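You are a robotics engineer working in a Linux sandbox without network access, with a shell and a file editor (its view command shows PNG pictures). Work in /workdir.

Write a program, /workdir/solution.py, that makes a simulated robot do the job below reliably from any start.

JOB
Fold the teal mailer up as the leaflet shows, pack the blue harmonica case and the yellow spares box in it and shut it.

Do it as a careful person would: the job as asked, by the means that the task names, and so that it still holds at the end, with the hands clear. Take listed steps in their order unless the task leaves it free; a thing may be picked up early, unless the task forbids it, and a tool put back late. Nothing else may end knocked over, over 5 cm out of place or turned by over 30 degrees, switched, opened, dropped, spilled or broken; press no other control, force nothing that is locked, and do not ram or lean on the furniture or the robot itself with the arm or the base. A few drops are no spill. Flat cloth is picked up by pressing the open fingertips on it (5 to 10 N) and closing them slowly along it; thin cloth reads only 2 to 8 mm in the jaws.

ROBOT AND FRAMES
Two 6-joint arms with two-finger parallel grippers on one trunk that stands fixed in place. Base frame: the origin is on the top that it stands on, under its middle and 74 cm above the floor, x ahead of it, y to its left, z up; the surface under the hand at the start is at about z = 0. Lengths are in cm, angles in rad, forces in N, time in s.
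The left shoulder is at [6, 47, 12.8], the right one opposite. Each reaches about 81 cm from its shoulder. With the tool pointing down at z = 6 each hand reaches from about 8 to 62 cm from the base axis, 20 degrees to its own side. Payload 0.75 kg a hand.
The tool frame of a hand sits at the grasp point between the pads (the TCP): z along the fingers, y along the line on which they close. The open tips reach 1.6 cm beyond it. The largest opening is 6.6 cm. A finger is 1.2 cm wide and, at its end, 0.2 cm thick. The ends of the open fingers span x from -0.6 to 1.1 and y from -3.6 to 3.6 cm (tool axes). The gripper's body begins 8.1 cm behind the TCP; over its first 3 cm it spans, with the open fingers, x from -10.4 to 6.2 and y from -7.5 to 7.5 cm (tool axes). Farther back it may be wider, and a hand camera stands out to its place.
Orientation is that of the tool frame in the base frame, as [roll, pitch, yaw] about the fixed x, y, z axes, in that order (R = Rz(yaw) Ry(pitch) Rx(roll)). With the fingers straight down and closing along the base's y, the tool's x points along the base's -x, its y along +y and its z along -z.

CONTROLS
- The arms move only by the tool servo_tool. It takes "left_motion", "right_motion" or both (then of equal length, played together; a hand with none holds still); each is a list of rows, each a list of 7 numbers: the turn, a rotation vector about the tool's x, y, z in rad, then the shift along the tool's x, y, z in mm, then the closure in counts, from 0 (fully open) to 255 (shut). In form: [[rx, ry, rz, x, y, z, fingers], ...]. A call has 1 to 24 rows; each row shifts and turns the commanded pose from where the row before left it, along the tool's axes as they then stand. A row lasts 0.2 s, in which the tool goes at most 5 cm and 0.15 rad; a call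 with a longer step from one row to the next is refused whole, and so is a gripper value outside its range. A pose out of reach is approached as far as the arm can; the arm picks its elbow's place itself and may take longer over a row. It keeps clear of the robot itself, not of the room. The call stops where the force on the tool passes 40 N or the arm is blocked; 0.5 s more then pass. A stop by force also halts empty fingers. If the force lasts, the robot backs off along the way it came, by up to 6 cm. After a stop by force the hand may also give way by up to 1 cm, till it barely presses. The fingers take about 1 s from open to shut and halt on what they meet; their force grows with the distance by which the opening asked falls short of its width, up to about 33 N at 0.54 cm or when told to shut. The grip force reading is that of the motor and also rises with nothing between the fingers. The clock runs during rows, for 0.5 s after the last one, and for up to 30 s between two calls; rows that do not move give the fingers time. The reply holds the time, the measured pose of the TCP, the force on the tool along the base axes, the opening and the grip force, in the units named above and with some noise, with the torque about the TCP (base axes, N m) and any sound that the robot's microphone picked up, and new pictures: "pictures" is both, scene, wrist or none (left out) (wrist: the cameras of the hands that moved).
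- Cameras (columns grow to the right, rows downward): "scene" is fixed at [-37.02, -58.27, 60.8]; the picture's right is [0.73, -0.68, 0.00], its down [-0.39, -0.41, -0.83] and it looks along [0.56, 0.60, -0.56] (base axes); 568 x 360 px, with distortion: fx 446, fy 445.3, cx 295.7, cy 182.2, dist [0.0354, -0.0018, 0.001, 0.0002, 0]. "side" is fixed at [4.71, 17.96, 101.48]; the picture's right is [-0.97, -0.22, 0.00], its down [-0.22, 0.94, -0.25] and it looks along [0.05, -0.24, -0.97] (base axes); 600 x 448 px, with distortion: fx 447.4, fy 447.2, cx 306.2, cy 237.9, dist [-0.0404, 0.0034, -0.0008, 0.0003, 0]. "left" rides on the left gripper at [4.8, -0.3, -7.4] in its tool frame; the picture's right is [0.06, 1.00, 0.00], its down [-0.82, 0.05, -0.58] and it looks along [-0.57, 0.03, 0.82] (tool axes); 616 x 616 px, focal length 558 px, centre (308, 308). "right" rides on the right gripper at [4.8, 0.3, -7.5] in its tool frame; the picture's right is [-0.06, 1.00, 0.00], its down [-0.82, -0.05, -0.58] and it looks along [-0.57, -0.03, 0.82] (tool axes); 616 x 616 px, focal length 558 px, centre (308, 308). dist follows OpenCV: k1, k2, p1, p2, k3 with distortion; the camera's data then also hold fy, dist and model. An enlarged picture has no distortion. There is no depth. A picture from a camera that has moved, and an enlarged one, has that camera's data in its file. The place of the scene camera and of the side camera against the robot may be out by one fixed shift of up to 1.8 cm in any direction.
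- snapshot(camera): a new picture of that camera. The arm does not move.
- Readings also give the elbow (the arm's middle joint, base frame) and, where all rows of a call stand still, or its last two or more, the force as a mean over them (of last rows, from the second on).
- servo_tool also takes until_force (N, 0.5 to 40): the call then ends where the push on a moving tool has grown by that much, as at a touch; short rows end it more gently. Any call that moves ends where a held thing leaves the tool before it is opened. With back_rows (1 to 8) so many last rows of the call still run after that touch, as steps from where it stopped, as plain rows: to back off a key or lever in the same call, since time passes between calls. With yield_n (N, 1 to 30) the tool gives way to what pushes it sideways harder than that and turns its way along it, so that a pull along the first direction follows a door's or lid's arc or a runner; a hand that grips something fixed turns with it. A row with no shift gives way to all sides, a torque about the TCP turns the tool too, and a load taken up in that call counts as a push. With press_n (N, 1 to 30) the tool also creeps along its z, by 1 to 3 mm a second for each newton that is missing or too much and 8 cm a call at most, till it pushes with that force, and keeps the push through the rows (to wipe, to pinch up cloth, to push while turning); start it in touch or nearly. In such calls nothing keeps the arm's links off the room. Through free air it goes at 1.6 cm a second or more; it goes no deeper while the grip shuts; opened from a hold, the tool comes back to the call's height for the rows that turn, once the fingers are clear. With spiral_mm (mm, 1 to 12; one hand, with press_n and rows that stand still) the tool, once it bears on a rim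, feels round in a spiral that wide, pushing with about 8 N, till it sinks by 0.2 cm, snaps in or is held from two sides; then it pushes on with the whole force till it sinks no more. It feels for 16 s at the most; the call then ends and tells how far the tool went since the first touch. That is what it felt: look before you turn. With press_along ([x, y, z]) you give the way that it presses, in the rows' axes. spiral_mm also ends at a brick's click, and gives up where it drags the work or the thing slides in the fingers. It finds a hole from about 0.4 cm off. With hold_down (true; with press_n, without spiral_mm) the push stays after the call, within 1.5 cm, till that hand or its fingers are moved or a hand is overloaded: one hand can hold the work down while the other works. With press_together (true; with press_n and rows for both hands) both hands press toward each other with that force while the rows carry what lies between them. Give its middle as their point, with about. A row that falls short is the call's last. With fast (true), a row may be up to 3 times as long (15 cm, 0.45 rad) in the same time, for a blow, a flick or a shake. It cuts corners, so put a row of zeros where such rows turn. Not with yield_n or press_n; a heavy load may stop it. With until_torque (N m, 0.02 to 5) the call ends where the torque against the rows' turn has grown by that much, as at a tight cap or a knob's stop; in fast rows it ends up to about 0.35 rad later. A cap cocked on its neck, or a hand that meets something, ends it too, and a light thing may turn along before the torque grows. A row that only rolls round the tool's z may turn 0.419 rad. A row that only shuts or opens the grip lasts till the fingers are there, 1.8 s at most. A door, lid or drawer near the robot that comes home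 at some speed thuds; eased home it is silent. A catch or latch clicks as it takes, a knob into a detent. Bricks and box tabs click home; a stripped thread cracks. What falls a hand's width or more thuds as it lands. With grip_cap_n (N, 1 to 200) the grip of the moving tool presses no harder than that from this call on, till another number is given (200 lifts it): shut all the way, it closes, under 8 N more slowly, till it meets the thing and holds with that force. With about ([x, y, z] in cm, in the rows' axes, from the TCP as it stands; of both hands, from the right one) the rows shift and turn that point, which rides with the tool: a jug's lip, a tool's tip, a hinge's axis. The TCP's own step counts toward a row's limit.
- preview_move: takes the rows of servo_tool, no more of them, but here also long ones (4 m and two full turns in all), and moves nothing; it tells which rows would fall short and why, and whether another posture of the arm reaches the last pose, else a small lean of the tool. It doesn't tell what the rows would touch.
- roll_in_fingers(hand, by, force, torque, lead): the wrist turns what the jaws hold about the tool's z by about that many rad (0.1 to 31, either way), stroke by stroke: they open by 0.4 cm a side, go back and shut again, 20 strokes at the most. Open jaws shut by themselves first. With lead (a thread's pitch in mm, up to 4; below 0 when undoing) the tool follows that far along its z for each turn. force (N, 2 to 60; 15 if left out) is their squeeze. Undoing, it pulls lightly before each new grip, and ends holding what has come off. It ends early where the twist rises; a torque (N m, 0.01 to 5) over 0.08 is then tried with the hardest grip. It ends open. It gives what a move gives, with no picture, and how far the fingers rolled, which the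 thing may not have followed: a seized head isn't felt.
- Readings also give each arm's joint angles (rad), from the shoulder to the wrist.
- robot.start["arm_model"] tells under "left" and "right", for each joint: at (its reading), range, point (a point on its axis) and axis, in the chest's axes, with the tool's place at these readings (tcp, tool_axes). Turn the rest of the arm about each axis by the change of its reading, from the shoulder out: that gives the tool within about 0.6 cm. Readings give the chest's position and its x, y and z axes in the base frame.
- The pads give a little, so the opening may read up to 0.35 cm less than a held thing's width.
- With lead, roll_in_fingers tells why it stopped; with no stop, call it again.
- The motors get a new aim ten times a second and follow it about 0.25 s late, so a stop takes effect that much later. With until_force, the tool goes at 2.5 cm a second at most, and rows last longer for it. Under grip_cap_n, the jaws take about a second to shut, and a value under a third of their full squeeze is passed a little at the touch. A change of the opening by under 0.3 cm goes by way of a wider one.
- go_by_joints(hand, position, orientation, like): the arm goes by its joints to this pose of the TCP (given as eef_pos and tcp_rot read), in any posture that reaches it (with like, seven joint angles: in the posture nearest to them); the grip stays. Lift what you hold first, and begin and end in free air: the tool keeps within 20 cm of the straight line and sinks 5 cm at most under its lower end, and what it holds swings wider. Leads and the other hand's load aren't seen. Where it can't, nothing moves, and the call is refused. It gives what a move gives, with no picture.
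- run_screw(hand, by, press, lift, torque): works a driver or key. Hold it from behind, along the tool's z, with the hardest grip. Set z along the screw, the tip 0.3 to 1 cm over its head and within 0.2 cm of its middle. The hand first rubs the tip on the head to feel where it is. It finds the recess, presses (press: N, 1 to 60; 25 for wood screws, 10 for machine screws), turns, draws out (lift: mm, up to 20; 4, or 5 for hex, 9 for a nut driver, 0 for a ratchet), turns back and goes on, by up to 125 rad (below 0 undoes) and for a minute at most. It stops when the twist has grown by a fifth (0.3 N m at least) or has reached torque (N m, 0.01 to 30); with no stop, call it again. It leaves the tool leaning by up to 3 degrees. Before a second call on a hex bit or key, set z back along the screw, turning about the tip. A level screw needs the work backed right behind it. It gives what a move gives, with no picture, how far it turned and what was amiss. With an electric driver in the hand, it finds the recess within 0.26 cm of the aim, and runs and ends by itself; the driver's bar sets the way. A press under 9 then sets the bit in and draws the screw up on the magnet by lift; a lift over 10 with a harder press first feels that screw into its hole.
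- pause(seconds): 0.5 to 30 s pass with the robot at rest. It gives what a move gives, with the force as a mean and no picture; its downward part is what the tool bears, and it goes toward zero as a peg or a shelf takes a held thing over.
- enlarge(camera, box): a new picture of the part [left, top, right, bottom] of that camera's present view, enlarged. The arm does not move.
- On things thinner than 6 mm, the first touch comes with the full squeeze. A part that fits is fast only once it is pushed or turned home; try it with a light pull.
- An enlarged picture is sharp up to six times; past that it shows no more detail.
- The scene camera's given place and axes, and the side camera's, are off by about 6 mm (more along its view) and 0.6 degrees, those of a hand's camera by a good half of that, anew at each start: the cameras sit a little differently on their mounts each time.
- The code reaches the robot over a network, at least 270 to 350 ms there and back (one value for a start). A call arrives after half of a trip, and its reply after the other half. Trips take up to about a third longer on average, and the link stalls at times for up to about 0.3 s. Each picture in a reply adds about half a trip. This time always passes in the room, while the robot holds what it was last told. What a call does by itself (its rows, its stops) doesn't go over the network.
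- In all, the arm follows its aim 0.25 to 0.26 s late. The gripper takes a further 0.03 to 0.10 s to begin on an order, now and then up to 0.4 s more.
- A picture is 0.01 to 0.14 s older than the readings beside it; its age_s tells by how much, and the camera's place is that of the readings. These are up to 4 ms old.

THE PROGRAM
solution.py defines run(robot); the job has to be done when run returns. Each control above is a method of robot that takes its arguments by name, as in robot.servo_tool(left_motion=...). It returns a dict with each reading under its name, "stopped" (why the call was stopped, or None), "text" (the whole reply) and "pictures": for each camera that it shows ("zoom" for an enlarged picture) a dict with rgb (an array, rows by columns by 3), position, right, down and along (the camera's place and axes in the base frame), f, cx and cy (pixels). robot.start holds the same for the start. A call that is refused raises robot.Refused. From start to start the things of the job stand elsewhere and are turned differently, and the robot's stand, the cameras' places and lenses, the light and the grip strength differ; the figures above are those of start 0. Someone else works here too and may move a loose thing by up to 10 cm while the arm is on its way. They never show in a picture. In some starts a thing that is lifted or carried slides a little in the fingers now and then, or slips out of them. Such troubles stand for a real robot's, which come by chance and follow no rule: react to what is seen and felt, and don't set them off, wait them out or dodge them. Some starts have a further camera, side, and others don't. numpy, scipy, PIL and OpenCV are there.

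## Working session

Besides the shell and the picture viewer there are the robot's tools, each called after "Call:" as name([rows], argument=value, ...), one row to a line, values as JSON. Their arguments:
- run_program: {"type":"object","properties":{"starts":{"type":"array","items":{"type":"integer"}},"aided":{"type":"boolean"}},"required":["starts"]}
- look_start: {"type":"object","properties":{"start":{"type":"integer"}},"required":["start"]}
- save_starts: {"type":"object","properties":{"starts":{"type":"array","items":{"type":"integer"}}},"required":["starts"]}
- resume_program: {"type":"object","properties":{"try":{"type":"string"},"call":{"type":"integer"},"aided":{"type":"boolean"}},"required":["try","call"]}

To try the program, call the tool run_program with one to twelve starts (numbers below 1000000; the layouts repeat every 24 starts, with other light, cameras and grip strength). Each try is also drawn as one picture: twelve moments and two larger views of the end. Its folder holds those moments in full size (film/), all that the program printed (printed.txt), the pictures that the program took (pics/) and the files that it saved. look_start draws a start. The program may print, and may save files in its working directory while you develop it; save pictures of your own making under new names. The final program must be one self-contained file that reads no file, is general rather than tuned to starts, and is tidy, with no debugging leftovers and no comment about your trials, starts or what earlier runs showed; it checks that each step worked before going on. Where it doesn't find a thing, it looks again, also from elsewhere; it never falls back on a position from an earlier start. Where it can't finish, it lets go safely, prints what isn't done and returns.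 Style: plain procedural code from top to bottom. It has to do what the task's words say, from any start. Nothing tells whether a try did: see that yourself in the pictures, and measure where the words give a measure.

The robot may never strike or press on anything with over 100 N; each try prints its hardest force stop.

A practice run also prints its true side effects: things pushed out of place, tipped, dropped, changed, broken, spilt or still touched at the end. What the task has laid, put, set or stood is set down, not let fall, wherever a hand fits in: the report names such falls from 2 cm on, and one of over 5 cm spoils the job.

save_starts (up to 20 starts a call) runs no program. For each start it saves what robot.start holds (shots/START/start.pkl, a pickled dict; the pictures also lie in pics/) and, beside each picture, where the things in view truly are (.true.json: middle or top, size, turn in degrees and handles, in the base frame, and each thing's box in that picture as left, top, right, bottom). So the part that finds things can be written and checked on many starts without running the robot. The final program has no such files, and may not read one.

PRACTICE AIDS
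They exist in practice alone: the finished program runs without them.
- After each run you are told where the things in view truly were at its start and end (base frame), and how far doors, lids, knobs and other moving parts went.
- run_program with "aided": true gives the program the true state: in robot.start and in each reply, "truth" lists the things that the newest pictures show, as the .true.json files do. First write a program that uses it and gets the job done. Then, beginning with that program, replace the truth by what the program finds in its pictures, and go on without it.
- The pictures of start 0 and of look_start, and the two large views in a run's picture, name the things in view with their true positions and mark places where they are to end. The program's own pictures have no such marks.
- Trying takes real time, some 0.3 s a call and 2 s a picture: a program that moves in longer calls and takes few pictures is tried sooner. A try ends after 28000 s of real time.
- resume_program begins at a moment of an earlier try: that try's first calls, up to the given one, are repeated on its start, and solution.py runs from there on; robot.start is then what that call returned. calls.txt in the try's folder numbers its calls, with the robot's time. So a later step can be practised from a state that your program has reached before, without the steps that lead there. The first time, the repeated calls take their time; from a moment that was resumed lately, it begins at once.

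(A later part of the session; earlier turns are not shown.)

```bash
cd /workdir && ls runs | tail -8; for s in 9 2; do echo "#### $s"; grep -v '^$' runs/045_start$s/printed.txt | cut -c1-210 | sed -n '20,200p'; done
```

```text
041_start9
042_start9
043_start9
044_start9
045_start2
045_start22
045_start6
045_start9
#### 9
33 t=79.9 park/travel:452 | l 13.2 34.0 18.8 e -1 -0 -1 F -8 9 -8 w 6.61 
SEE20 find_mailer:749 [11.9 -14.0 -3.2] d -0.1 -0.0 -0.2 err -0.4 0.1 -0.2 fit 1478 1521
  CAL left [ 0.95  0.14 -0.14 -2.12  0.31  1.76 -0.06 -0.1  -0.1 ] [ 0.21  0.14 -0.41  0.06  0.03 -0.1 ]
  CAL right [-0.13 -0.2   0.4  -0.16  1.1  -1.66  0.04  0.09  0.03] [ 0.04  0.24  0.69 -0.05 -0.06 -0.16]
=== mark find_mailer at call 37
38 t=89.5 approach/travel:452 | r 7.5 -0.2 2.7 e -0 -2 -3 F -3 -10 3 w 6.61 
SEE23 square_up/approach:669 [11.8 -14.0 -3.2] d -0.0 0.0 -0.0 err -0.5 0.1 -0.2 fit 402 427
43 t=92.8 square_up/approach:671 | r 7.4 0.0 2.7 e -1 0 -3 F -4 -9 0 w 6.61 
44 t=93.9 pin/travel:452 | r 7.4 -0.0 1.5 e -1 -0 -1 F 0 2 6 w 6.61 
45 t=95.4 square_up/pin:763 | r 7.3 -0.0 0.5 e -2 -0 1 F 2 -1 31 w 6.61 
46 t=96.8 square_up/slide:767 | r 5.0 -2.1 0.5 e 2 2 2 F 8 13 3 w 6.55 
SEE28 square_up/slide:769 [9.9 -15.6 -2.5] d 0.9 0.9 -2.5 err -0.4 0.1 -0.5 fit 371 386
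=== mark square_up at call 50
51 t=100.5 pin/travel:451 | r 6.6 -0.6 1.4 e -0 0 -1 F -1 2 -10 w 6.61 
52 t=103.2 pin/travel:452 | r 9.5 -5.0 1.5 e -0 -0 0 F 1 1 7 w 6.61 
53 t=105.1 raise_back_wall/pin:763 | r 9.5 -5.0 0.6 e 0 0 3 F 0 -2 4 w 6.61 stopped in row 3 (right hand): the force on the tool passed its limit at 45 N (the readings are from after the stop); the commanded po
54 t=108.9 raise_back_wall/travel:452 | l 8.9 17.0 8.1 e -1 -0 1 F -4 14 -1 w 6.61 
SEE34 raise_back_wall:837 [9.8 -15.5 -2.5] d -0.0 0.1 0.1 err -0.5 0.2 -0.5 fit 296 316
59 t=112.6 pry/travel:452 | l 9.0 12.7 3.6 e 0 1 -0 F -4 16 -2 w 6.61 
60 t=113.7 pick_up_flap/pry:787 | l 9.1 12.4 1.7 e 1 -1 0 F 2 -4 6 w 6.61 
61 t=115.3 pick_up_flap/pry:789 | l 9.2 12.1 0.5 e 2 4 -1 F -6 25 10 w 6.61 
62 t=117.1 pick_up_flap/pry:790 | l 9.2 12.5 0.4 e 2 1 -1 F 4 -10 4 w 5.29 
63 t=119.5 pick_up_flap/pry:794 | l 9.0 10.7 4.3 e 0 -1 -2 F -5 19 -2 w 2.86 
64 t=120.8 pick_up_flap/pry:795 | l 9.0 10.3 5.0 e 0 -1 -2 F -5 20 -3 w 6.61 
65 t=123.7 raise_back_wall/pick_up_flap:802 | l 9.0 13.5 2.9 e -0 -3 2 F 2 -2 6 w 6.61 
66 t=124.9 pick_up_flap/settle:323 | l 8.9 13.9 2.5 e -1 1 -3 F 5 -14 -6 w 6.61 
67 t=126.2 pick_up_flap/settle:323 | l 9.1 13.7 3.0 e 1 -1 2 F -3 -1 -7 w 6.61 
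68 t=129.4 raise_back_wall/pick_up_flap:805 | l 9.1 10.4 3.1 e 1 -0 -2 F -4 15 3 w 3.53 
69 t=133.1 raise_back_wall/pick_up_flap:806 | l 9.1 11.2 2.7 e 1 -4 2 F 11 -19 -0 w 0.22 
70 t=135.0 travel/anchor:231 | r 9.6 -5.0 0.7 e 0 0 1 F 2 0 -1 w 6.61 
71 t=137.7 raise_back_wall/travel:452 | r 12.0 -18.9 7.1 e 0 1 1 F 0 1 5 w 6.61 
72 t=141.4 raise_back_wall:842 | l 5.4 11.7 4.2 e 1 -2 1 F 4 -16 -2 w 0.25 
73 t=146.1 raise_back_wall:845 | l 7.0 12.7 3.2 e -1 -1 -0 F -10 10 5 w 0.28 | r -8.1 -18.3 13.2 e 1 -1 2 F 6 0 -6 w 6.61 
74 t=151.7 raise_back_wall:847 | l 3.3 11.5 3.8 e 1 -3 5 F 5 -3 9 w 0.22 
SEE51 raise_back_wall:849 [22.9 -18.0 -6.6] d -1.6 -0.6 -1.6 err -0.4 -0.0 -0.6 fit 175 254 TILT(2, 0.4) B=145/143 LBE=-39/-42 RBE=0/-14
79 t=156.2 raise_back_wall/travel:452 | r 1.2 -4.2 5.8 e 1 -2 -0 F -8 -7 1 w 0.00 
80 t=158.3 raise_back_wall:854 | r 1.0 -3.6 3.6 e 6 4 9 F 1 -8 28 w 0.00 
81 t=162.1 raise_back_wall:855 
82 t=163.9 raise_back_wall:856 | r 1.1 -3.8 6.7 e -0 2 -1 F 1 3 -11 w 0.00 
83 t=167.5 pin/travel:452 | r 1.3 -17.4 1.3 e 3 -1 -2 F 2 -2 7 w 0.00 
84 t=169.1 raise_back_wall/pin:763 | r 1.2 -17.3 0.6 e 2 0 3 F 1 -10 35 w 0.00 
85 t=171.6 raise_back_wall:861 | l 4.8 11.9 3.5 e -3 -1 -4 F -11 14 -1 w 0.31 
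86 t=173.5 raise_back_wall:862 | l 5.4 12.1 3.5 e -5 -3 -3 F -1 -6 4 w 0.36 
87 t=176.8 raise_back_wall:864 | l 7.3 16.3 6.4 e -1 -1 -3 F 11 -13 -7 w 4.00 
SEE61 raise_back_wall:866 [22.9 -17.8 -6.2] d -0.0 0.3 0.4 err -0.5 0.0 -0.2 fit 242 298 B=88/88 LBE=-18/-17 RBE=0/-16
=== mark raise_back_wall at call 91
92 t=181.9 raise_front_wall:879 | l 3.2 9.8 0.7 e -1 -0 -2 F -7 13 6 w 6.61 
93 t=183.6 raise_front_wall:881 | l 3.0 9.8 0.6 e 5 0 2 F 3 4 21 w 6.58 
SEE65 raise_front_wall:882 [22.9 -17.7 -6.2] d 0.0 0.0 -0.0 err -0.4 0.1 -0.2 fit 202 220 LBE=-18/-11 RBE=0/-16
98 t=187.3 pry/travel:451 | r 1.2 -17.6 1.6 e 3 -0 0 F 0 0 -13 w 0.00 
99 t=194.2 pry/travel:452 | r -10.4 7.2 3.4 e -1 -3 -2 F 0 -13 -0 w 6.61 
100 t=195.3 raise_front_wall/pry:787 | r -10.5 7.5 1.5 e -2 -0 -2 F -0 3 7 w 6.61 
101 t=196.6 pry/settle:323 | r -10.3 7.5 1.4 e 0 0 -2 F -0 -9 2 w 6.61 
102 t=198.2 raise_front_wall/pry:789 | r -10.3 7.6 0.7 e -8 1 1 F -7 -2 17 w 6.61 
103 t=200.1 raise_front_wall/pry:790 | r -10.9 7.6 0.6 e -8 1 1 F -8 -9 13 w 5.21 
104 t=202.6 raise_front_wall/pry:794 | r -8.7 7.7 5.9 e -9 2 -2 F -6 -0 -6 w 3.25 
105 t=203.9 raise_front_wall/pry:795 | r -7.6 7.7 6.5 e -2 2 -3 F 0 1 -9 w 6.61 
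SEE74 raise_front_wall:886 [22.9 -17.7 -6.0] d 0.0 0.0 0.2 err -0.5 0.1 -0.0 fit 208 242 F=21/21 LBE=-18/-10 RBE=0/-16
110 t=207.6 pin/travel:451 | l 2.3 9.8 1.0 e -2 0 -6 F -2 1 -8 w 6.61 
111 t=211.0 pin/travel:452 | l -0.1 16.8 1.3 e -1 2 -2 F -6 12 3 w 6.61 
112 t=212.5 raise_front_wall/pin:763 | l 0.0 16.4 0.6 e 0 -2 2 F 4 3 20 w 6.61 
113 t=217.3 raise_front_wall/travel:452 | r -14.8 6.9 2.6 e -3 -1 1 F -2 1 7 w 0.00 
114 t=218.5 raise_front_wall:894 | r -14.2 7.2 0.6 e -3 2 3 F -5 -3 15 w 0.00 
115 t=219.7 raise_front_wall/settle:323 | r -14.2 7.2 0.6 e -3 2 2 F -10 -3 20 w 0.00 
116 t=221.1 raise_front_wall/settle:323 | r -14.2 7.2 0.6 e -3 2 2 F -8 -6 19 w 0.00 
117 t=222.4 raise_front_wall/settle:323 | r -14.1 7.2 0.5 e -1 2 2 F -8 -5 18 w 0.00 
118 t=228.0 raise_front_wall:896 | r -2.0 7.1 5.2 e -15 1 17 F -4 -8 3 w 0.00 
119 t=229.9 raise_front_wall:896 | r 0.0 6.3 2.4 e 5 -7 -11 F 0 0 7 w 0.00 
120 t=236.8 raise_front_wall:897 
121 t=239.4 raise_front_wall:898 | r -8.8 7.1 6.3 e 0 1 0 F 3 14 -5 w 0.00 
SEE87 raise_front_wall:900 [21.3 -16.8 3.9] d -1.7 0.9 10.0 err -0.4 0.0 -0.1 fit 176 210 F=87/9 LBE=-18/-10
=== mark raise_front_wall at call 125
126 t=248.8 build_left_wall/travel:452 | r -8.0 -0.3 18.3 e -15 57 90 F 2 12 5 w 3.50 
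127 t=254.3 build_left_wall/travel:452 | r -6.1 -5.3 10.0 e 1 2 5 F 6 10 2 w 3.50 
128 t=256.1 build_left_wall:1005 | r -5.5 -5.3 4.9 e 1 2 1 F -3 -4 4 w 3.50 
129 t=257.5 build_left_wall/settle:323 | r -5.6 -5.5 4.7 e 1 0 -1 F 1 2 6 w 3.50 
130 t=260.0 build_left_wall:1007 | r -5.6 -5.5 4.6 e 1 -0 -0 F -1 1 8 w 0.00 
FAILED the front wall is not in the fingers
Traceback (most recent call last):
  File "solution.py", line 1375, in run
    f(robot)
    ~^^^^^^^
  File "solution.py", line 1008, in build_left_wall
    need(width('right') > 0.1, 'the front wall is not in the fingers')
    ~~~~^^^^^^^^^^^^^^^^^^^^^^^^^^^^^^^^^^^^^^^^^^^^^^^^^^^^^^^^^^^^^^
  File "solution.py", line 28, in need
    raise Failed(trouble)
<run_path>.Failed: the front wall is not in the fingers
#### 2
33 t=79.8 find_mailer/travel:452 | l -0.6 29.8 12.0 e 0 1 -0 F -0 12 -2 w 6.60 
35 t=82.8 park/travel:452 | l 22.2 38.3 18.8 e -0 0 -1 F -10 9 -6 w 6.60 
SEE21 find_mailer:749 [5.2 -18.9 0.6] d 0.4 0.1 0.6 err -0.0 -0.2 -0.4 fit 1241 1292
  CAL left [-0.95  0.13 -0.38  2.49  1.09  1.79 -0.02  0.05  0.03] [-0.28 -0.01 -0.37  0.   -0.04 -0.15]
  CAL right [ 0.13 -0.13 -0.45 -0.58  1.05  0.33 -0.01 -0.06 -0.16] [-0.13 -0.34  0.28  0.11 -0.26 -0.16]
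=== mark find_mailer at call 39
40 t=91.9 approach/travel:452 | r 7.5 0.2 3.0 e 1 2 -0 F -2 -10 1 w 6.60 
SEE24 square_up/approach:669 [5.2 -18.9 0.5] d -0.0 0.0 -0.1 err -0.0 -0.2 -0.5 fit 329 340
45 t=95.4 square_up/approach:671 | r 7.5 0.4 2.9 e -0 4 -1 F -2 -3 0 w 6.60 
46 t=96.6 pin/travel:452 | r 7.3 0.1 1.5 e -2 1 0 F -1 1 7 w 6.60 
47 t=98.0 square_up/pin:763 | r 7.4 -0.0 0.4 e -1 -0 0 F -2 0 24 w 6.54 
48 t=99.7 square_up/slide:767 | r 10.8 2.1 0.5 e -5 -1 1 F -12 -15 21 w 6.51 
SEE29 square_up/slide:769 [8.5 -16.8 0.8] d -0.5 -0.3 0.8 err -0.1 -0.2 -0.2 fit 397 414
=== mark square_up at call 52
53 t=103.5 pin/travel:451 | r 8.0 0.1 1.8 e 0 -0 2 F 0 1 -10 w 6.60 
54 t=106.1 pin/travel:452 | r 9.6 -5.1 1.5 e 1 -1 0 F 1 -0 7 w 6.60 
55 t=107.6 raise_back_wall/pin:763 | r 9.6 -5.1 0.5 e 1 -1 2 F 2 -6 29 w 6.57 
56 t=111.6 raise_back_wall/travel:452 | l 9.0 17.2 7.9 e -0 2 -1 F -3 13 0 w 6.60 
SEE35 raise_back_wall:837 [8.8 -16.6 0.8] d 0.2 0.1 0.0 err -0.0 -0.1 -0.2 fit 334 348
61 t=115.5 pry/travel:452 | l 9.0 12.7 3.6 e 0 2 -0 F -4 18 0 w 6.60 
62 t=116.6 pick_up_flap/pry:787 | l 8.9 12.7 1.6 e -1 1 -0 F 1 -3 6 w 6.60 
63 t=118.3 pick_up_flap/pry:789 | l 9.0 12.4 0.6 e -0 6 -0 F -5 26 10 w 6.60 
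64 t=120.5 pick_up_flap/pry:790 | l 9.0 12.9 0.5 e -0 5 0 F 1 -3 2 w 4.77 
65 t=123.5 pick_up_flap/pry:794 | l 9.0 10.9 4.8 e 0 1 3 F -1 13 11 w 4.25 
66 t=124.8 pick_up_flap/pry:795 | l 9.0 10.4 5.0 e -0 -0 -2 F -4 19 -2 w 6.60 
67 t=127.5 raise_back_wall/pick_up_flap:802 | l 9.0 13.7 2.8 e 0 -0 1 F 3 0 3 w 6.60 
68 t=130.8 raise_back_wall/pick_up_flap:805 | l 9.1 10.5 3.2 e 1 0 -2 F -3 13 5 w 3.50 
69 t=134.6 raise_back_wall/pick_up_flap:806 | l 9.1 11.5 2.4 e 1 -1 -0 F 9 -14 0 w 0.19 
70 t=136.1 raise_back_wall/travel:451 | r 9.4 -5.2 1.8 e 2 -0 2 F 1 1 -11 w 6.60 
71 t=138.8 raise_back_wall/travel:452 | r 11.7 -18.8 7.0 e -3 2 0 F -9 -1 -2 w 6.60 
72 t=142.3 raise_back_wall:842 | l 5.4 12.0 4.2 e 1 0 2 F 1 -14 -2 w 0.19 
73 t=147.2 raise_back_wall:845 | l 7.0 12.6 3.3 e -1 -2 1 F -11 10 6 w 0.19 | r -8.3 -18.7 13.0 e -0 -1 0 F 2 1 -8 w 6.60 
74 t=152.9 raise_back_wall:847 | l 3.8 11.6 4.2 e 6 -2 9 F 4 -4 10 w 0.28 
SEE50 raise_back_wall:849 [25.7 -18.2 -0.7] d 1.2 -0.8 4.3 err -0.0 -0.3 0.3 fit 150 218 B=146/147 LBE=-40/-44 RBE=0/-24
79 t=157.5 raise_back_wall/travel:452 | r 1.1 -4.3 5.6 e 0 -3 -1 F -8 -6 2 w 0.00 
80 t=159.6 raise_back_wall:854 | r 0.7 -3.9 3.2 e 2 1 6 F 1 -5 23 w 0.00 
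81 t=163.5 raise_back_wall:855 
82 t=165.2 raise_back_wall:856 | r 1.1 -4.0 6.6 e -1 -0 -2 F 0 2 -10 w 0.00 
83 t=168.8 pin/travel:452 | r 1.1 -17.4 1.7 e 1 -1 2 F 1 -1 6 w 0.00 
84 t=170.3 raise_back_wall/pin:763 | r 1.0 -17.4 0.6 e 0 -1 3 F 1 -10 38 w 0.00 
85 t=172.8 raise_back_wall:861 | l 5.0 11.9 3.9 e -1 -1 -0 F -8 12 3 w 0.31 
86 t=174.7 raise_back_wall:862 | l 5.6 12.2 3.8 e -4 -2 -0 F -2 -4 4 w 0.34 
87 t=177.7 raise_back_wall:864 | l 6.6 14.7 4.7 e -7 -17 -20 F -9 12 3 w 3.97 stopped in row 10 (right hand): the force on the tool passed its limit at 41 N (the readings are from after the stop); the commanded
SEE60 raise_back_wall:866 [25.3 -17.9 -2.1] d -0.4 0.2 -1.4 err -0.0 -0.1 -0.1 fit 319 375 B=89/90 LBE=-13/-12 RBE=0/-23
=== mark raise_back_wall at call 91
92 t=181.3 raise_front_wall/anchor:231 | l 6.6 15.1 4.7 e -0 -1 -0 F -3 3 -2 w 3.97 
93 t=183.5 raise_front_wall:879 | l 4.6 10.1 2.0 e 13 3 11 F -4 19 14 w 6.57 
94 t=184.8 raise_front_wall/settle:323 | l 4.3 9.7 2.1 e 10 -1 12 F -4 26 17 w 6.57 
95 t=186.0 raise_front_wall/settle:323 | l 3.5 9.4 1.8 e 2 -4 9 F 7 9 18 w 6.60 
96 t=187.3 raise_front_wall/settle:323 | l 3.7 9.9 0.8 e 4 1 -1 F 2 -0 17 w 6.60 
97 t=189.0 raise_front_wall:881 | l 3.4 10.1 0.8 e 9 3 5 F 6 1 20 w 6.60 
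SEE68 raise_front_wall:882 [25.5 -18.1 -2.7] d 0.2 -0.2 -0.7 err -0.0 -0.1 0.3 fit 202 251 TILT(2, 0.5) B=92/67 LBE=-13/28 LW=0/18 RBE=0/-23 RO=0/-8
102 t=192.8 pry/travel:451 | r 2.4 -17.3 2.7 e 6 0 12 F -0 0 -10 w 0.00 
103 t=199.9 pry/travel:452 | r -8.8 4.0 6.6 e 15 -35 30 F -1 -12 1 w 6.60 
104 t=201.3 pry/travel:452 | r -9.5 7.3 4.7 e 8 -2 11 F -2 -6 2 w 6.60 
105 t=202.3 raise_front_wall/pry:787 | r -9.6 7.2 2.2 e 7 -3 5 F 1 2 5 w 6.60 
106 t=203.6 pry/settle:323 | r -10.0 7.5 1.6 e 3 0 -0 F -1 -12 1 w 6.60 
107 t=204.8 pry/settle:323 | r -10.4 7.7 2.1 e -1 2 4 F 3 14 -6 w 6.60 
108 t=206.1 pry/settle:323 | r -10.1 7.3 1.6 e 2 -2 0 F -0 4 4 w 6.60 
109 t=207.9 raise_front_wall/pry:789 | r -9.7 7.5 0.7 e -2 0 0 F -12 -16 1 w 6.60 
110 t=209.7 raise_front_wall/pry:790 | r -10.3 7.6 0.6 e -2 1 1 F -5 5 10 w 5.39 
111 t=212.7 raise_front_wall/pry:794 | r -7.8 7.6 6.6 e -0 1 5 F -4 0 -7 w 3.84 
112 t=213.9 raise_front_wall/pry:795 | r -7.0 7.5 7.3 e 5 0 5 F -1 1 -9 w 6.54 
SEE80 raise_front_wall:886 [25.5 -18.0 -2.8] d 0.0 0.1 -0.0 err 0.1 -0.0 0.2 fit 126 150 TILT(2, 0.5) F=26/26 B=92/66 L=0/35 LBE=-13/29 LW=0/18 RBE=0/-23
117 t=217.9 pin/travel:451 | l 2.2 10.1 1.3 e 0 3 -3 F 1 -0 -6 w 6.57 
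118 t=221.3 pin/travel:452 | l 0.2 16.7 1.4 e 2 1 -1 F -6 11 4 w 6.57 
119 t=222.8 raise_front_wall/pin:763 | l 0.1 16.5 0.7 e 1 -1 3 F -2 6 22 w 6.60 
120 t=227.5 raise_front_wall/travel:452 | r -13.5 6.8 3.6 e 7 -2 6 F -1 1 7 w 0.00 
121 t=228.8 raise_front_wall:894 | r -13.4 6.9 1.1 e 4 -1 3 F -3 1 9 w 0.00 
122 t=230.1 raise_front_wall/settle:323 | r -13.4 6.9 0.8 e 4 -1 -0 F -1 1 7 w 0.00 
123 t=231.3 raise_front_wall/settle:323 | r -13.5 7.0 0.7 e 3 -0 -1 F 2 -1 7 w 0.00 
124 t=232.7 raise_front_wall/settle:323 | r -14.0 6.9 0.8 e -1 -1 0 F 3 9 -7 w 0.00 
125 t=238.3 raise_front_wall:896 | r -1.4 6.9 5.2 e -9 -1 17 F -6 -10 2 w 0.00 
126 t=240.0 raise_front_wall:896 | r 0.3 6.5 3.1 e 8 -5 -3 F 1 2 6 w 0.00 
127 t=246.9 raise_front_wall:897 
128 t=249.5 raise_front_wall:898 | r -8.3 7.1 6.7 e 5 1 4 F 3 12 -4 w 0.00 
SEE93 raise_front_wall:900 [23.0 -17.9 3.1] d -2.5 0.1 5.9 err -0.1 -0.1 0.1 fit 203 250 F=14/13 B=89/77 L=0/17 LBE=-12/4 LW=0/8
133 t=254.2 raise_front_wall/travel:452 | r -14.3 6.6 2.1 e 6 -4 3 F -1 0 7 w 0.00 
134 t=255.6 raise_front_wall:894 | r -13.9 6.8 0.2 e 2 -2 7 F -9 -12 29 w 0.00 
135 t=256.9 raise_front_wall/settle:323 | r -13.9 7.0 0.2 e 2 0 8 F 2 2 -2 w 0.00 stopped in row 2 (right hand): the force on the tool passed its limit at 59 N (the readings are from after the stop); the comman
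136 t=258.1 raise_front_wall/anchor:231 | r -13.9 7.1 0.2 e 0 0 -0 F 2 -12 23 w 0.06 
137 t=263.7 raise_front_wall:896 | r -2.9 7.2 4.0 e -23 1 5 F -6 -9 5 w 0.00 
138 t=265.6 raise_front_wall:896 | r -0.7 6.8 1.5 e -2 -2 -19 F -2 -1 8 w 0.00 
139 t=272.5 raise_front_wall:897 
140 t=275.3 raise_front_wall:898 | r -9.2 7.1 5.1 e -4 1 -12 F 4 12 -5 w 0.00 
SEE102 raise_front_wall:900 [32.0 -15.7 30.8] d 9.0 2.2 27.7 err -0.1 -0.2 -0.2 fit 200 214 F=52/51 B=89/77 L=0/20 LBE=-12/14 LW=0/7
145 t=280.6 raise_front_wall/travel:452 | r -12.0 7.2 4.2 e -2 2 -12 F -5 -9 2 w 0.00 
146 t=281.9 raise_front_wall:894 | r -12.2 7.2 3.4 e 0 2 -4 F 2 1 6 w 0.00 
147 t=283.2 raise_front_wall/settle:323 | r -12.4 7.1 3.5 e -1 1 -3 F 4 12 -6 w 0.00 
148 t=284.6 raise_front_wall/settle:323 | r -12.1 7.0 3.8 e 1 0 0 F -1 2 -10 w 0.00 
149 t=289.8 raise_front_wall:896 | r -1.0 7.5 4.0 e -5 5 6 F -11 -14 10 w 0.00 right hand out of reach, approached as far as the arm can: row 22 (row 22: joint 6 at its end (1 is at the shoulder); short by 0.7 
SEE108 raise_front_wall:900 [32.5 -15.3 30.0] d 0.5 0.4 -0.8 err -0.1 -0.2 0.0 fit 188 212 F=78/142 B=90/80 L=0/18 LBE=-12/27 LFE=0/-12 LW=0/8 RBE=0/-22 RFE=0/-12
=== mark raise_front_wall at call 153
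154 t=294.3 travel/anchor:231 | r -1.6 7.3 3.9 e 2 0 -1 F 5 1 7 w 0.03 
155 t=299.9 build_left_wall/travel:452 | r -8.5 5.7 14.1 e -20 116 48 F 7 12 0 w 3.50 
156 t=304.8 build_left_wall/travel:452 | r -6.1 -5.3 9.0 e 1 2 -5 F -9 -6 1 w 3.50 
157 t=306.7 build_left_wall:1005 | r -5.6 -5.5 4.7 e 0 0 -1 F -9 -6 2 w 3.50 
158 t=309.2 build_left_wall:1007 | r -5.5 -5.5 4.6 e 1 -0 -0 F -1 -4 12 w 0.19 
159 t=310.6 build_left_wall/travel:451 | l 1.9 14.0 4.2 e 4 -11 27 F -1 1 -8 w 6.57 
160 t=313.8 build_left_wall/travel:452 | l 2.2 21.2 10.8 e 2 -8 28 F -3 11 -0 w 6.57 
161 t=317.0 build_left_wall/slide:767 | r -16.1 2.3 4.8 e 1 1 2 F 7 10 -2 w 0.19 
SEE118 build_left_wall/slide:769 [23.1 -15.9 0.2] d 0.1 0.1 0.2 err 0.0 -0.2 0.2 fit 194 278 TILT(1, 0.3) B=102/93 L=0/17 LBE=-12/4 LW=0/8
166 t=324.4 fold_ear/travel:452 | l 8.4 12.4 4.1 e 3 -1 13 F -8 12 3 w 0.00 
167 t=330.1 build_left_wall/fold_ear:927 | l 2.9 6.6 4.1 e 3 -3 10 F -2 17 2 w 0.00 
168 t=331.2 build_left_wall/fold_ear:927 | l 3.0 6.4 4.2 e 4 -4 11 F -2 18 2 w 0.00 
169 t=335.0 build_left_wall/fold_ear:928 
170 t=337.8 build_left_wall/fold_ear:929 | l 2.2 12.0 2.6 e 2 -4 5 F 5 -14 -8 w 0.00 
SEE124 build_left_wall/fold_ear:931 [23.1 -16.0 -0.6] d 0.0 -0.1 -0.8 err 0.0 -0.2 -0.6 fit 190 258 TILT(1, 0.4) B=90/80 LBE=81/82 RBE=0/-22
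175 t=345.9 fold_ear/travel:452 | l -7.5 12.8 3.0 e 6 -3 9 F -0 13 2 w 0.00 
176 t=350.6 build_left_wall/fold_ear:927 | l -2.7 6.5 4.7 e 6 -3 10 F -1 18 1 w 0.00 
177 t=354.5 build_left_wall/fold_ear:928 
178 t=356.7 build_left_wall/fold_ear:929 | l -2.3 12.1 3.1 e 2 -3 3 F 1 -5 2 w 0.00 
SEE129 build_left_wall/fold_ear:931 [23.0 -15.9 0.6] d -0.2 0.1 1.1 err -0.0 -0.2 -0.4 fit 159 218 TILT(2, 0.3) F=91/88 B=90/80 LFE=82/91 RBE=0/-22
183 t=361.9 pry/travel:452 | l -3.0 22.4 4.2 e -0 -6 6 F 4 -15 -4 w 6.60 
184 t=362.9 pick_up_flap/pry:787 | l -3.0 22.4 2.7 e 0 -6 10 F -1 -2 6 w 6.60 
185 t=364.1 pry/settle:323 | l -3.1 23.0 1.4 e -1 0 -2 F -2 4 3 w 6.60 
186 t=365.8 pick_up_flap/pry:789 | l -2.9 22.4 0.7 e 1 2 0 F -5 21 6 w 6.60 
187 t=367.8 pick_up_flap/pry:790 | l -2.7 22.9 0.6 e 3 1 1 F 5 -4 -5 w 5.18 
188 t=370.3 pick_up_flap/pry:794 | l -2.6 20.0 6.8 e 4 -4 7 F -2 11 1 w 3.01 
189 t=371.6 pick_up_flap/pry:795 | l -2.7 19.8 7.3 e 3 -3 5 F -3 15 -3 w 6.60 
190 t=374.5 lift_side/pick_up_flap:802 | l -3.0 24.0 3.5 e -0 -3 7 F 2 0 4 w 6.60 
191 t=375.7 pick_up_flap/settle:323 | l -3.1 24.0 3.0 e -1 -2 2 F -3 2 9 w 6.54 
192 t=377.0 pick_up_flap/settle:323 | l -3.2 24.1 2.9 e -2 -1 1 F -2 -1 8 w 6.45 
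193 t=380.8 lift_side/pick_up_flap:805 | l -2.9 19.9 5.7 e 1 -3 8 F 2 1 5 w 3.50 
194 t=383.1 lift_side/pick_up_flap:806 | l -3.0 20.8 4.9 e -0 -5 8 F 6 -15 -0 w 0.19 
195 t=388.6 build_left_wall/lift_side:949 | l -2.6 13.0 12.8 e 4 -4 4 F -5 20 -6 w 0.19 
196 t=392.3 build_left_wall/lift_side:952 | l -2.5 19.0 14.5 e 5 -3 6 F -1 -1 -9 w 2.48 
SEE144 build_left_wall/lift_side:954 [23.2 -15.7 -0.1] d 0.2 0.2 -0.7 err 0.1 -0.1 -0.1 fit 176 246 TILT(3, 0.6) B=91/82 LFE=82/91 LO=38/35 LT=21/12 RBE=0/-22
201 t=400.7 nudge_back_wall/travel:452 | l 11.2 12.5 13.1 e -9 19 35 F -14 14 -2 w 0.00 
202 t=402.4 nudge_back_wall/travel:452 | l 12.4 10.4 10.1 e 3 -1 4 F -13 13 1 w 0.00 
203 t=405.3 build_left_wall/nudge_back_wall:963 | l 6.2 10.4 11.5 e 5 -1 -1 F 15 -17 -2 w 0.00 
204 t=406.9 build_left_wall/nudge_back_wall:964 | l 10.2 10.4 11.0 e 2 -1 2 F -15 14 -1 w 0.00 
SEE149 build_left_wall/nudge_back_wall:966 [23.2 -15.7 -0.2] d 0.0 0.0 -0.0 err 0.1 -0.1 -0.2 fit 172 266 TILT(3, 0.6) B=95/86 L=0/16
209 t=413.6 roll_side/travel:452 | l -1.3 23.5 6.2 e 0 -4 7 F -4 11 1 w 6.60 
210 t=419.2 build_left_wall/roll_side:988 | l -0.8 7.7 8.2 e 5 3 24 F -4 18 1 w 6.60 
211 t=420.7 build_left_wall/roll_side:988 | l -0.6 7.2 7.2 e 7 -2 14 F -4 22 6 w 6.04 
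212 t=424.0 build_left_wall/roll_side:990 | l -0.7 8.1 3.8 e 6 -6 11 F -5 19 2 w 4.34 
213 t=426.5 build_left_wall/roll_side:991 | l -0.8 8.8 3.5 e 5 -12 22 F 6 -28 10 w 2.45 
214 t=428.2 build_left_wall/roll_side:994 | l -0.9 9.0 3.5 e 4 -11 26 F 3 -20 13 w 2.20 
215 t=430.2 build_left_wall/roll_side:995 | l -0.9 8.9 3.6 e 4 -11 27 F -0 -2 5 w 5.02 
216 t=431.9 build_left_wall/roll_side:996 | l -1.0 9.0 3.7 e 3 -11 24 F -7 19 -0 w 3.10 
217 t=433.6 build_left_wall/roll_side:994 | l -0.8 9.0 3.3 e 5 -11 24 F 3 -18 12 w 2.42 
218 t=435.5 build_left_wall/roll_side:995 | l -0.8 8.9 3.5 e 5 -11 26 F -1 -1 6 w 4.99 
219 t=437.1 build_left_wall/roll_side:996 | l -0.9 9.0 3.6 e 4 -11 23 F -7 20 -1 w 3.13 
220 t=438.8 build_left_wall/roll_side:994 | l -0.8 9.0 3.3 e 5 -10 24 F 4 -19 12 w 2.42 
221 t=440.9 build_left_wall/roll_side:995 | l -0.8 9.0 3.4 e 5 -10 25 F -0 -6 6 w 5.05 
222 t=442.6 build_left_wall/roll_side:996 | l -0.9 9.0 3.7 e 4 -10 24 F -8 23 -4 w 3.13 
223 t=444.3 build_left_wall/roll_side:994 | l -0.8 9.1 3.3 e 5 -10 24 F 4 -19 12 w 2.39 
224 t=446.3 build_left_wall/roll_side:995 | l -0.9 9.1 3.4 e 4 -10 25 F 0 -4 6 w 5.05 
225 t=448.0 build_left_wall/roll_side:996 | l -1.0 9.1 3.5 e 3 -10 22 F -5 12 0 w 3.16 
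FAILED the tabs of the left wall do not go home
Traceback (most recent call last):
  File "solution.py", line 1375, in run
    f(robot)
    ~^^^^^^^
  File "solution.py", line 1016, in build_left_wall
    roll_side(robot, 'left')
    ~~~~~~~~~^^^^^^^^^^^^^^^
  File "solution.py", line 999, in roll_side
    raise Failed(f'the tabs of the {hand} wall do not go home')
<run_path>.Failed: the tabs of the left wall do not go home
```

```bash
cd /workdir && ls runs/045_start2 runs/045_start2/film | head -40; cat dev/vis.py dev/ed.py; cat dry.py; cat last.sh
```

```text
runs/045_start2:
calls.txt
film
film.png
log.pkl
pics
printed.txt
solution.py

runs/045_start2/film:
00_0s.png
01_25s.png
02_55s.png
03_80s.png
04_104s.png
05_125s.png
06_163s.png
07_200s.png
08_254s.png
09_307s.png
10_389s.png
11_448s.png
import pickle,json,glob,time,sys
for f in sorted(glob.glob('/workdir/src/*.py')): exec(open(f).read())
sys.path.insert(0,'/workdir')
from mont import mont
np.set_printoptions(precision=2,suppress=True,linewidth=200)
def V(*a): return np.array(a,float)
class Shot:
    def __init__(s,n):
        s.start=pickle.load(open(f'/workdir/shots/{n}/start.pkl','rb'))
        s.truth={t['name']:t for f in glob.glob(f'/workdir/shots/{n}/pics/*.true.json') for t in (lambda d:d if isinstance(d,list) else d.get('things',d.get('truth')))(json.load(open(f)))}
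        t=s.truth['teal mailer']; s.place=V(*t['centre'][:2],t['yaw']+90)
def straight(p):
    K=np.array([[p['f'],0,p['cx']-.5],[0,p['fy'],p['cy']-.5],[0,0,1]]); K2=K.copy(); K2[1,1]=p['f']
    return dict(p,rgb=cv2.undistort(p['rgb'],K,p['dist'],None,K2))
def draw(view,known=None):
    known=known or KNOWN; im=view['rgb'].copy(); P=project(view,known,np.vstack(near_faces(view,card_rims(known))))[0]
    idx=match_edges(view,known,0.4)[0]
    for i,p in enumerate(P):
        if np.isfinite(p[0]) and abs(p).max()<999: cv2.circle(im,tuple(np.round(p).astype(int)),2 if i in idx else 1,(255,0,0) if i in idx else (255,255,255),-1)
    return im
def sub(f,*pairs):
    s=open(f).read()
    for a,b in pairs:
        assert a in s,(f,a); s=s.replace(a,b)
    open(f,'w').write(s)
def redef(f,name,text):
    import re
    s=open(f).read(); m=re.search(r'^def '+name+r'\(.*?(?=^\n\n\S|\Z)',s,re.S|re.M); assert m,name
    open(f,'w').write(s[:m.start()]+text.strip('\n')+'\n'+s[m.end():] if text else s[:m.start()]+s[m.end():].lstrip('\n'))
"""dry run of solution.py with an ideal robot: reach and clearances for each call"""
import sys,pickle,json,glob,numpy as np
from scipy.spatial import cKDTree
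G={}; exec(open('/workdir/solution.py').read(),G); globals().update({k:v for k,v in G.items() if not k.startswith('__')})
def grid(x,y,s,d=1.1):
    ax=[np.linspace(a,b,max(2,int((b-a)/d)+1)) for a,b in (x,y,s)]
    P=np.stack(np.meshgrid(*ax,indexing='ij'),-1); m=np.ones(P.shape[:3],bool); m[1:-1,1:-1,1:-1]=False
    return P[m]*[1,1,-1]
PARTS={'rail':grid((-2.3,2.3),(-7.5,7.5),(9.2,11.3)),'cam':grid((4.1,6.2),(-1.5,1.5),(8.7,10.5)),'block':np.vstack([grid((-11.7,-6.5),(-2.2,2.2),(11.2,15.3)),grid((-6.5,-2),(-2.2,2.2),(11.5,13))]),'body':grid((-4,2.5),(-3.5,3.5),(11.3,23),1.6)}
def cloud(h,q,w):
    tip,R,pts,_=forward(h,q)
    out={k:tip+v@R.T for k,v in PARTS.items()}
    F=[]
    for s in (3,4,5,6,7,8):
        x0,x1=np.interp(s,[0,6.7,9],[-.2,-2.6,-2.3]),np.interp(s,[0,6.7,9],[.85,2.8,2.3]); y=np.interp(s,[0,4,5.5,7],[.15,1.85,2.4,2.6])
        F+=[[x,g*(w/2+yy),-s] for g in (1,-1) for x in (x0,0,x1) for yy in (0.1*s,y)]
    out['finger']=tip+np.array(F)@R.T
    d=unit(pts[3]-pts[2]); a=unit(np.cross(d,[0.01,0,1])); b=np.cross(d,a)
    out['fore']=np.array([pts[2]+d*t+3.3*(a*np.cos(k)+b*np.sin(k)) for t in np.arange(0,31,2.) for k in np.arange(0,6.2,.785)])
    return out
def panel_gap(P):
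    B,o=box_frame(); P=(P-o)@B; best=(9,'')
    for n,(R,t) in panel_frames(BOX['folds']).items():
        L=(P-t)@R; poly=np.array(PANELS[n][3],np.float32); lo,hi=poly.min(0)-2,poly.max(0)+2
        for p in L[(np.abs(L[:,2])<2)&(L[:,:2]>lo).all(1)&(L[:,:2]<hi).all(1)]:
            d=np.hypot(max(0,-cv2.pointPolygonTest(poly,(float(p[0]),float(p[1])),True)),p[2])
            best=min(best,(d,n))
    return best
class Dry:
    class Refused(Exception): pass
    def __init__(s,n):
        s.start=pickle.load(open(f'/workdir/shots/{n}/start.pkl','rb')); s.t=0
        s.start['truth']=[t for f in glob.glob(f'/workdir/shots/{n}/pics/*.true.json') for t in (lambda d:d if isinstance(d,list) else d.get('things',d.get('truth')))(json.load(open(f)))]
    def reply(s):
        r=dict(clock=round(s.t,1),stopped=None,text='',pictures={})
        for h in HANDS:
            q=ARM[h]['q']; p,R=forward(h,q)[:2]
            r.update({h+'_eef_pos':p-TIP*R[:,2],h+'_tcp_rot':Rotation.from_matrix(R).as_euler('xyz'),h+'_joint angles':np.insert(q,2,0),h+'_ft_force':[0,0,0],h+'_width':ARM[h]['aim'][2] or (3.9 if 'pry' in DEV['tag'] or 'goods' in DEV['tag'] else 0.84),h+'_grip_force':0})
        return r
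    def servo_tool(s,**kw):
        n=max(len(v) for v in ROWS.values()); s.t+=0.2*len(kw.get('left_motion') or kw['right_motion'])+0.9; W={}; keep=BOX['folds']
        def low(k,v,lim,what=''):
            if v<lim and (k not in W or v<W[k][0]): W[k]=(v,f'{what}@{i+1}/{n}')
        for i in range(n):
            C={}
            for h in HANDS:
                if ROWS[h]: BOX['folds']=dict(BOX['folds'],**FF.get(tuple(np.round(ROWS[h][i][1][0],4)),{}))
            for h in HANDS:
                q,aim,dq=ROWS[h][i] if ROWS[h] else (ARM[h]['q'],ARM[h]['aim'],0)
                C[h]=cloud(h,q,aim[2])
                if not ROWS[h]: continue
                m=np.minimum(q-LOW,HIGH-q); low(h[0]+' limit',m.min(),0.1,f'q{m.argmin()+1}'); low(h[0]+' q5',abs(q[4]),0.25); low(h[0]+' -jump',-dq,-0.4)
                low(h[0]+' -reach',-np.linalg.norm(forward(h,q)[0]-aim[0]),-0.01)
                low(h[0]+' -elbow',-q[2],-2.55)
                for k,P in C[h].items():
                    if k!='finger': low(h[0]+' table',P[:,2].min(),1.2,k)
                    low(h[0]+' mast',(np.hypot(P[:,0]+0.27*np.maximum(P[:,2]-8,0),P[:,1])-np.where(P[:,2]<9,5,2.2)).min(),3,k)
                    if k!='fore': low(h[0]+' base',(np.hypot(P[:,0]-6,np.abs(P[:,1])-47)-np.where(P[:,2]<3,10.5,7)).min(),3,k)
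                    Q=P[(P[:,2]<28)&(P[:,1]<18)&(P[:,1]>-44)]
                    if len(Q): low(h[0]+' leaflet',(40+0.55*Q[:,2]-Q[:,0]).min(),1.5,k)
                    Q=P[(P[:,1]>11)&(P[:,0]<30)]
                    if len(Q) and k!='finger': low(h[0]+' goods',Q[:,2].min()-3.2,1.2,k)
                    d,nm=panel_gap(P)
                    if k!='finger': low(h[0]+' card',d,0.9,k+'-'+nm)
            T=cKDTree(np.vstack(list(C['right'].values())))
            for k,P in C['left'].items(): low('arms',T.query(P)[0].min(),3,k)
        print(f"t={s.t:.0f} {DEV['tag']} "+' '.join(f"{h[0]}q{np.degrees(ARM[h]['q']).round().astype(int)}".replace('  ',' ').replace('  ',' ') for h in HANDS if ROWS[h] and VERB),'; '.join(f'{k} {v:.2f} {w}' for k,(v,w) in W.items())) if W or VERB else 0
        for h in HANDS: ROWS[h].clear()
        return s.reply()
    def go_by_joints(s,**kw):
        ROWS[kw['hand']].clear(); return s.reply()
    def __getattr__(s,name): return lambda **kw:s.reply()
ROWS={h:[] for h in HANDS}; VERB='-v' in sys.argv
def nr(h,aim,f=G['command_for']):
    q0=ARM[h]['q']; r=f(h,aim); ROWS[h].append((ARM[h]['q'],aim,np.abs(ARM[h]['q']-q0).max())); return r
G['command_for']=nr; G['RESUME']=None; DEV.update(dry=True,quiet=True)
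BOX={'folds':{}}; FF={}; V=vec; RECENT=[{}]
def _pf(folds,f=G['panel_frames']):
    if folds and 'place' not in folds: RECENT[0]=folds
    return f(folds)
def _aim(*a,f=G['aim_at'],**k):
    r=f(*a,**k)
    if RECENT[0] and 'push' in sys._getframe(1).f_code.co_name+'push'*(sys._getframe(1).f_code.co_name=='<lambda>'): RECENT[0]={n:max(x,KNOWN[n]) for n,x in RECENT[0].items()}
    FF[tuple(np.round(r[0],4))]=RECENT[0]; RECENT[0]={}; return r
def _look(robot,*f): BOX['folds']={}; LAST['views']=[]; return True
def _blank(views): t=TR['teal mailer']; KNOWN['place']=vec(*t['centre'][:2],t['yaw']+90); return True
def _goods(name,views,guesses): return guesses[0],50
def _search(robot,name):
    travel(robot,'left',aim_camera('left',vec(9,22,0),lean(10,105,0),33)); return vec(*TR[name]['centre'][:2],TR[name]['yaw'])
TR={}
G.update(panel_frames=_pf,aim_at=_aim,look=_look,search_blank=_blank,calibrate=lambda v:print('views',len(v)) or True,take_view=lambda *a:0,fit_goods=_goods,search_goods=_search)
def dry_run(n,only=None):
    d=Dry(n); TR.update({t['name']:t for t in d.start['truth']}); G['UNTIL']=only; run(d)
wake(Dry(0))
def clear(h,a,fingers=False):
    q=inverse(h,*a[:2]); C=cloud(h,q,a[2]); P=np.vstack([v for k,v in C.items() if k!='finger']); T=np.vstack([v for k,v in C.items() if k not in('finger','fore')])
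    Q=P[(P[:,1]>11)&(P[:,0]<30)]; L=P[(P[:,2]<28)&(P[:,1]<18)&(P[:,1]>-44)]
    return dict(table=P[:,2].min(),goods=Q[:,2].min()-3.2 if len(Q) else 9,mast=(np.hypot(P[:,0]+0.27*np.maximum(P[:,2]-8,0),P[:,1])-np.where(P[:,2]<9,5,2.2)).min()-1.5,
      base=(np.hypot(T[:,0]-6,np.abs(T[:,1])-47)-np.where(T[:,2]<3,10.5,7)).min()-1.5,leaf=(40+0.55*L[:,2]-L[:,0]).min() if len(L) else 9,card=panel_gap(T)[0],
      q5=(abs(q[4])-0.1)*10,lim=np.minimum(q-LOW,HIGH-q).min()*10,elbow=(2.8-q[2])*10,reach=9-100*np.linalg.norm(forward(h,q)[0]-a[0]))
def worst(*ds): return min((round(float(v),1),k) for d in ds for k,v in d.items())

def clear_at(h,a):
    keep=BOX['folds']; BOX['folds']=FF.get(tuple(np.round(a[0],4)),keep); d=clear(h,a); BOX['folds']=keep; return d
def show(h,aims,other=None):
    for a in aims:
        d=clear_at(h,a)
        if other is not None: d['arms']=apart(h,a,other)
        print('  ',np.degrees(inverse(h,*a[:2])).round().astype(int),*[f'{k} {v:.1f}' for k,v in d.items() if v<2.5])
def apart(h,a,b):
    return cKDTree(np.vstack(list(cloud(h,inverse(h,*a[:2]),a[2]).values()))).query(np.vstack(list(cloud(OTHER[h],inverse(OTHER[h],*b[:2]),b[2]).values())))[0].min()
def _sdf():
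    out={}
    for n,p in PANELS.items():
        poly=np.array(p[3]); lo=poly.min(0)-4; sz=((poly.max(0)+4-lo)*10).astype(int)
        m=np.ones(sz[::-1],np.uint8); cv2.fillPoly(m,[np.round((poly-lo)*10).astype(np.int32)],0); out[n]=(lo,cv2.distanceTransform(m,cv2.DIST_L2,5)/10)
    return out
SDF=_sdf(); _PF={}
def panel_gap(P):
    B,o=box_frame(); P=(P-o)@B; best=(4,''); key=tuple(float(BOX['folds'].get(n,KNOWN[n])) for n in PANELS)
    if key not in _PF: _PF[key]=panel_frames(BOX['folds'])
    for n,(R,t) in _PF[key].items():
        L=(P-t)@R; L=L[np.abs(L[:,2])<4]
        if not len(L): continue
        lo,D=SDF[n]; ij=np.clip(((L[:,:2]-lo)*10).astype(int),0,np.array(D.shape[::-1])-1)
        best=min(best,(float(np.hypot(D[ij[:,1],ij[:,0]],L[:,2]).min()),n))
    return best
def search(h,stages,azs,els,rolls,step=(31,16,31),cap=2.2):
    """stages: functions R -> clearance dict(s). Best bottleneck path over a grid of leans."""
    import itertools
    C=np.array(list(itertools.product(azs,els,rolls))); S=[]; Q=[]
    for f in stages:
        r=[f(lean(*c)) for c in C]; S.append([worst(*x[0]) for x in r]); Q.append(np.array([inverse(h,*x[1][:2]) for x in r]))
    sc=np.array([[min(v,cap) for v,_ in s] for s in S]); cost=np.exp(-2*sc)*300
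    D=np.abs(C[:,None]-C[None]); ok=(D<=step).all(2); tot=cost[0]; back=[]
    for k in range(1,len(stages)):
        dq=np.abs(Q[k-1][:,None]-Q[k][None]).max(2)
        M=tot[:,None]+np.where(ok&(dq<1.6),D.sum(2)/60,1e9); back.append(M.argmin(0)); tot=M.min(0)+cost[k]
    i=[int(tot.argmin())]
    for b in back[::-1]: i.insert(0,int(b[i[0]]))
    return [(tuple(int(x) for x in C[j]),S[k][j]) for k,j in enumerate(i)]
def best_hold(h,spots,work,w=0,z=0.35,n=5,azs=None,els=(50,60,70,80,90),rolls=range(-180,180,30)):
    T=cKDTree(np.vstack([hand_points(OTHER[h],inverse(OTHER[h],*a[:2]),a[2]) for a in work])); out=[]; keep=ARM[OTHER[h]].copy()
    ARM[OTHER[h]].update(q=np.array([-1.5,0,1,0,1,0]),aim=(0,0,0))
    C=[(uv,az,el,r) for uv in spots for az in (azs or SIDE[h]*np.arange(60,181,20)) for el in els for r in rolls]
    A=[aim_at(V(*uv,z),lean(az,el,r),w) for uv,az,el,r in C]; cl=clearances(h,A)
    for c,a,x in zip(C,A,cl):
        if x<-0.3: continue
        d=clear(h,a); d['arms']=T.query(hand_points(h,inverse(h,*a[:2]),w))[0].min()-1
        P=hand_points(h,inverse(h,*a[:2]),w)[:48]; d['fing']=gaps_to_card(P[P[:,2]>z+2.5]).min()+0.7
        out.append((worst(d),c[0],int(c[1]),c[2],c[3]))
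    print(*sorted(out)[::-1][:n],sep='\n'); ARM[OTHER[h]].update(keep)

def finger_cloud(a,s0=2.5):
    F=[]
    for s in np.arange(s0,9,0.8):
        x0,x1=np.interp(s,[0,6.7,9],[-.2,-2.6,-2.3]),np.interp(s,[0,6.7,9],[.85,2.8,2.3]); y=np.interp(s,[0,4,5.5,7],[.15,1.85,2.4,2.6])
        F+=[[x*(1 if yy==0 else 0.6),g*(a[2]/2+yy),-s] for g in (1,-1) for x in (x0,0,x1) for yy in (0,y)]
    return a[0]+np.array(F)@a[1].T
def full(h,a,folds,other=None,fing=0.9):
    keep=BOX['folds']; BOX['folds']=folds; d=clear(h,a)
    if fing is not None: d['fing']=panel_gap(finger_cloud(a))[0]+fing
    BOX['folds']=keep
    if other is not None: d['arms']=other.query(hand_points(h,inverse(h,*a[:2]),a[2])[::2],distance_upper_bound=8)[0].min()-1.5
    return d
def tree(h,a): return cKDTree(hand_points(h,inverse(h,*a[:2]),a[2]))
def tune(h,make,x0,places,other=None,iters=300,sig=12,seed=0,fing=0.9,wj=1.0):
    """make(x) -> list of (aim, folds); other() -> aim of the other hand."""
    rng=np.random.default_rng(seed); T={}
    def cost(x,show=False):
        c=0
        for i,p in enumerate(places):
            KNOWN['place']=V(*p)
            if i not in T: T[i]=tree(OTHER[h],other()) if other else None
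            A=make(x); Q=np.array([inverse(h,*a[:2]) for a,_ in A]); c+=wj*(np.abs(np.diff(Q,axis=0)).max(1)**2).sum()*len(A)/10 if len(A)>1 else 0
            D=[full(h,a,f,T[i],fing) for a,f in A]
            c+=np.mean([sum(30*np.exp(-2*max(v,-2))-min(v+2,0)*3000 for v in d.values()) for d in D])
            if show: print('  ',p,' '.join('%.1f%s'%worst(d) for d in D))
        if show: print('   q',*[np.degrees(q).round().astype(int) for q in Q[[0,len(Q)//2,-1]]])
        return c
    x=np.array(x0,float); c=cost(x)
    for k in range(iters):
        y=x+rng.normal(size=x.shape)*sig*(1-0.75*k/iters)*(rng.random(x.shape)<max(0.25,2/x.size))
        if x.ndim==2 and k%3==0: y=x+rng.normal(size=x.shape[1])*sig*(1-0.75*k/iters)*np.exp(-(np.arange(len(x))-rng.integers(len(x)))**2/2.)[:,None]
        d=cost(y)
        if d<c: x,c=y,d
    x=(np.round(x/5)*5 if cost(np.round(x/5)*5)<1.15*c else np.round(x)).astype(int); print(round(c,1),x.tolist()); cost(x,True); return x

if __name__=='__main__': dry_run(int(sys.argv[1]),(sys.argv[2:] or [0])[0])
#!/bin/bash
# usage: last.sh cols width cut -> prints the last run's log and makes v/a.png of its pictures
d=${D:-$(ls -d /workdir/runs/* | tail -1)}; echo $d
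grep -v '^$' $d/printed.txt | grep -vE "/settle:|/travel:.* w [0-9.]* *$" | cut -c1-${3:-210}
cd $d/pics; F=$(ls *.png | grep -v '^000' ); [ -n "$F" ] && python3 /workdir/mont.py /workdir/v/a.png ${1:-4} ${2:-350} $F
```

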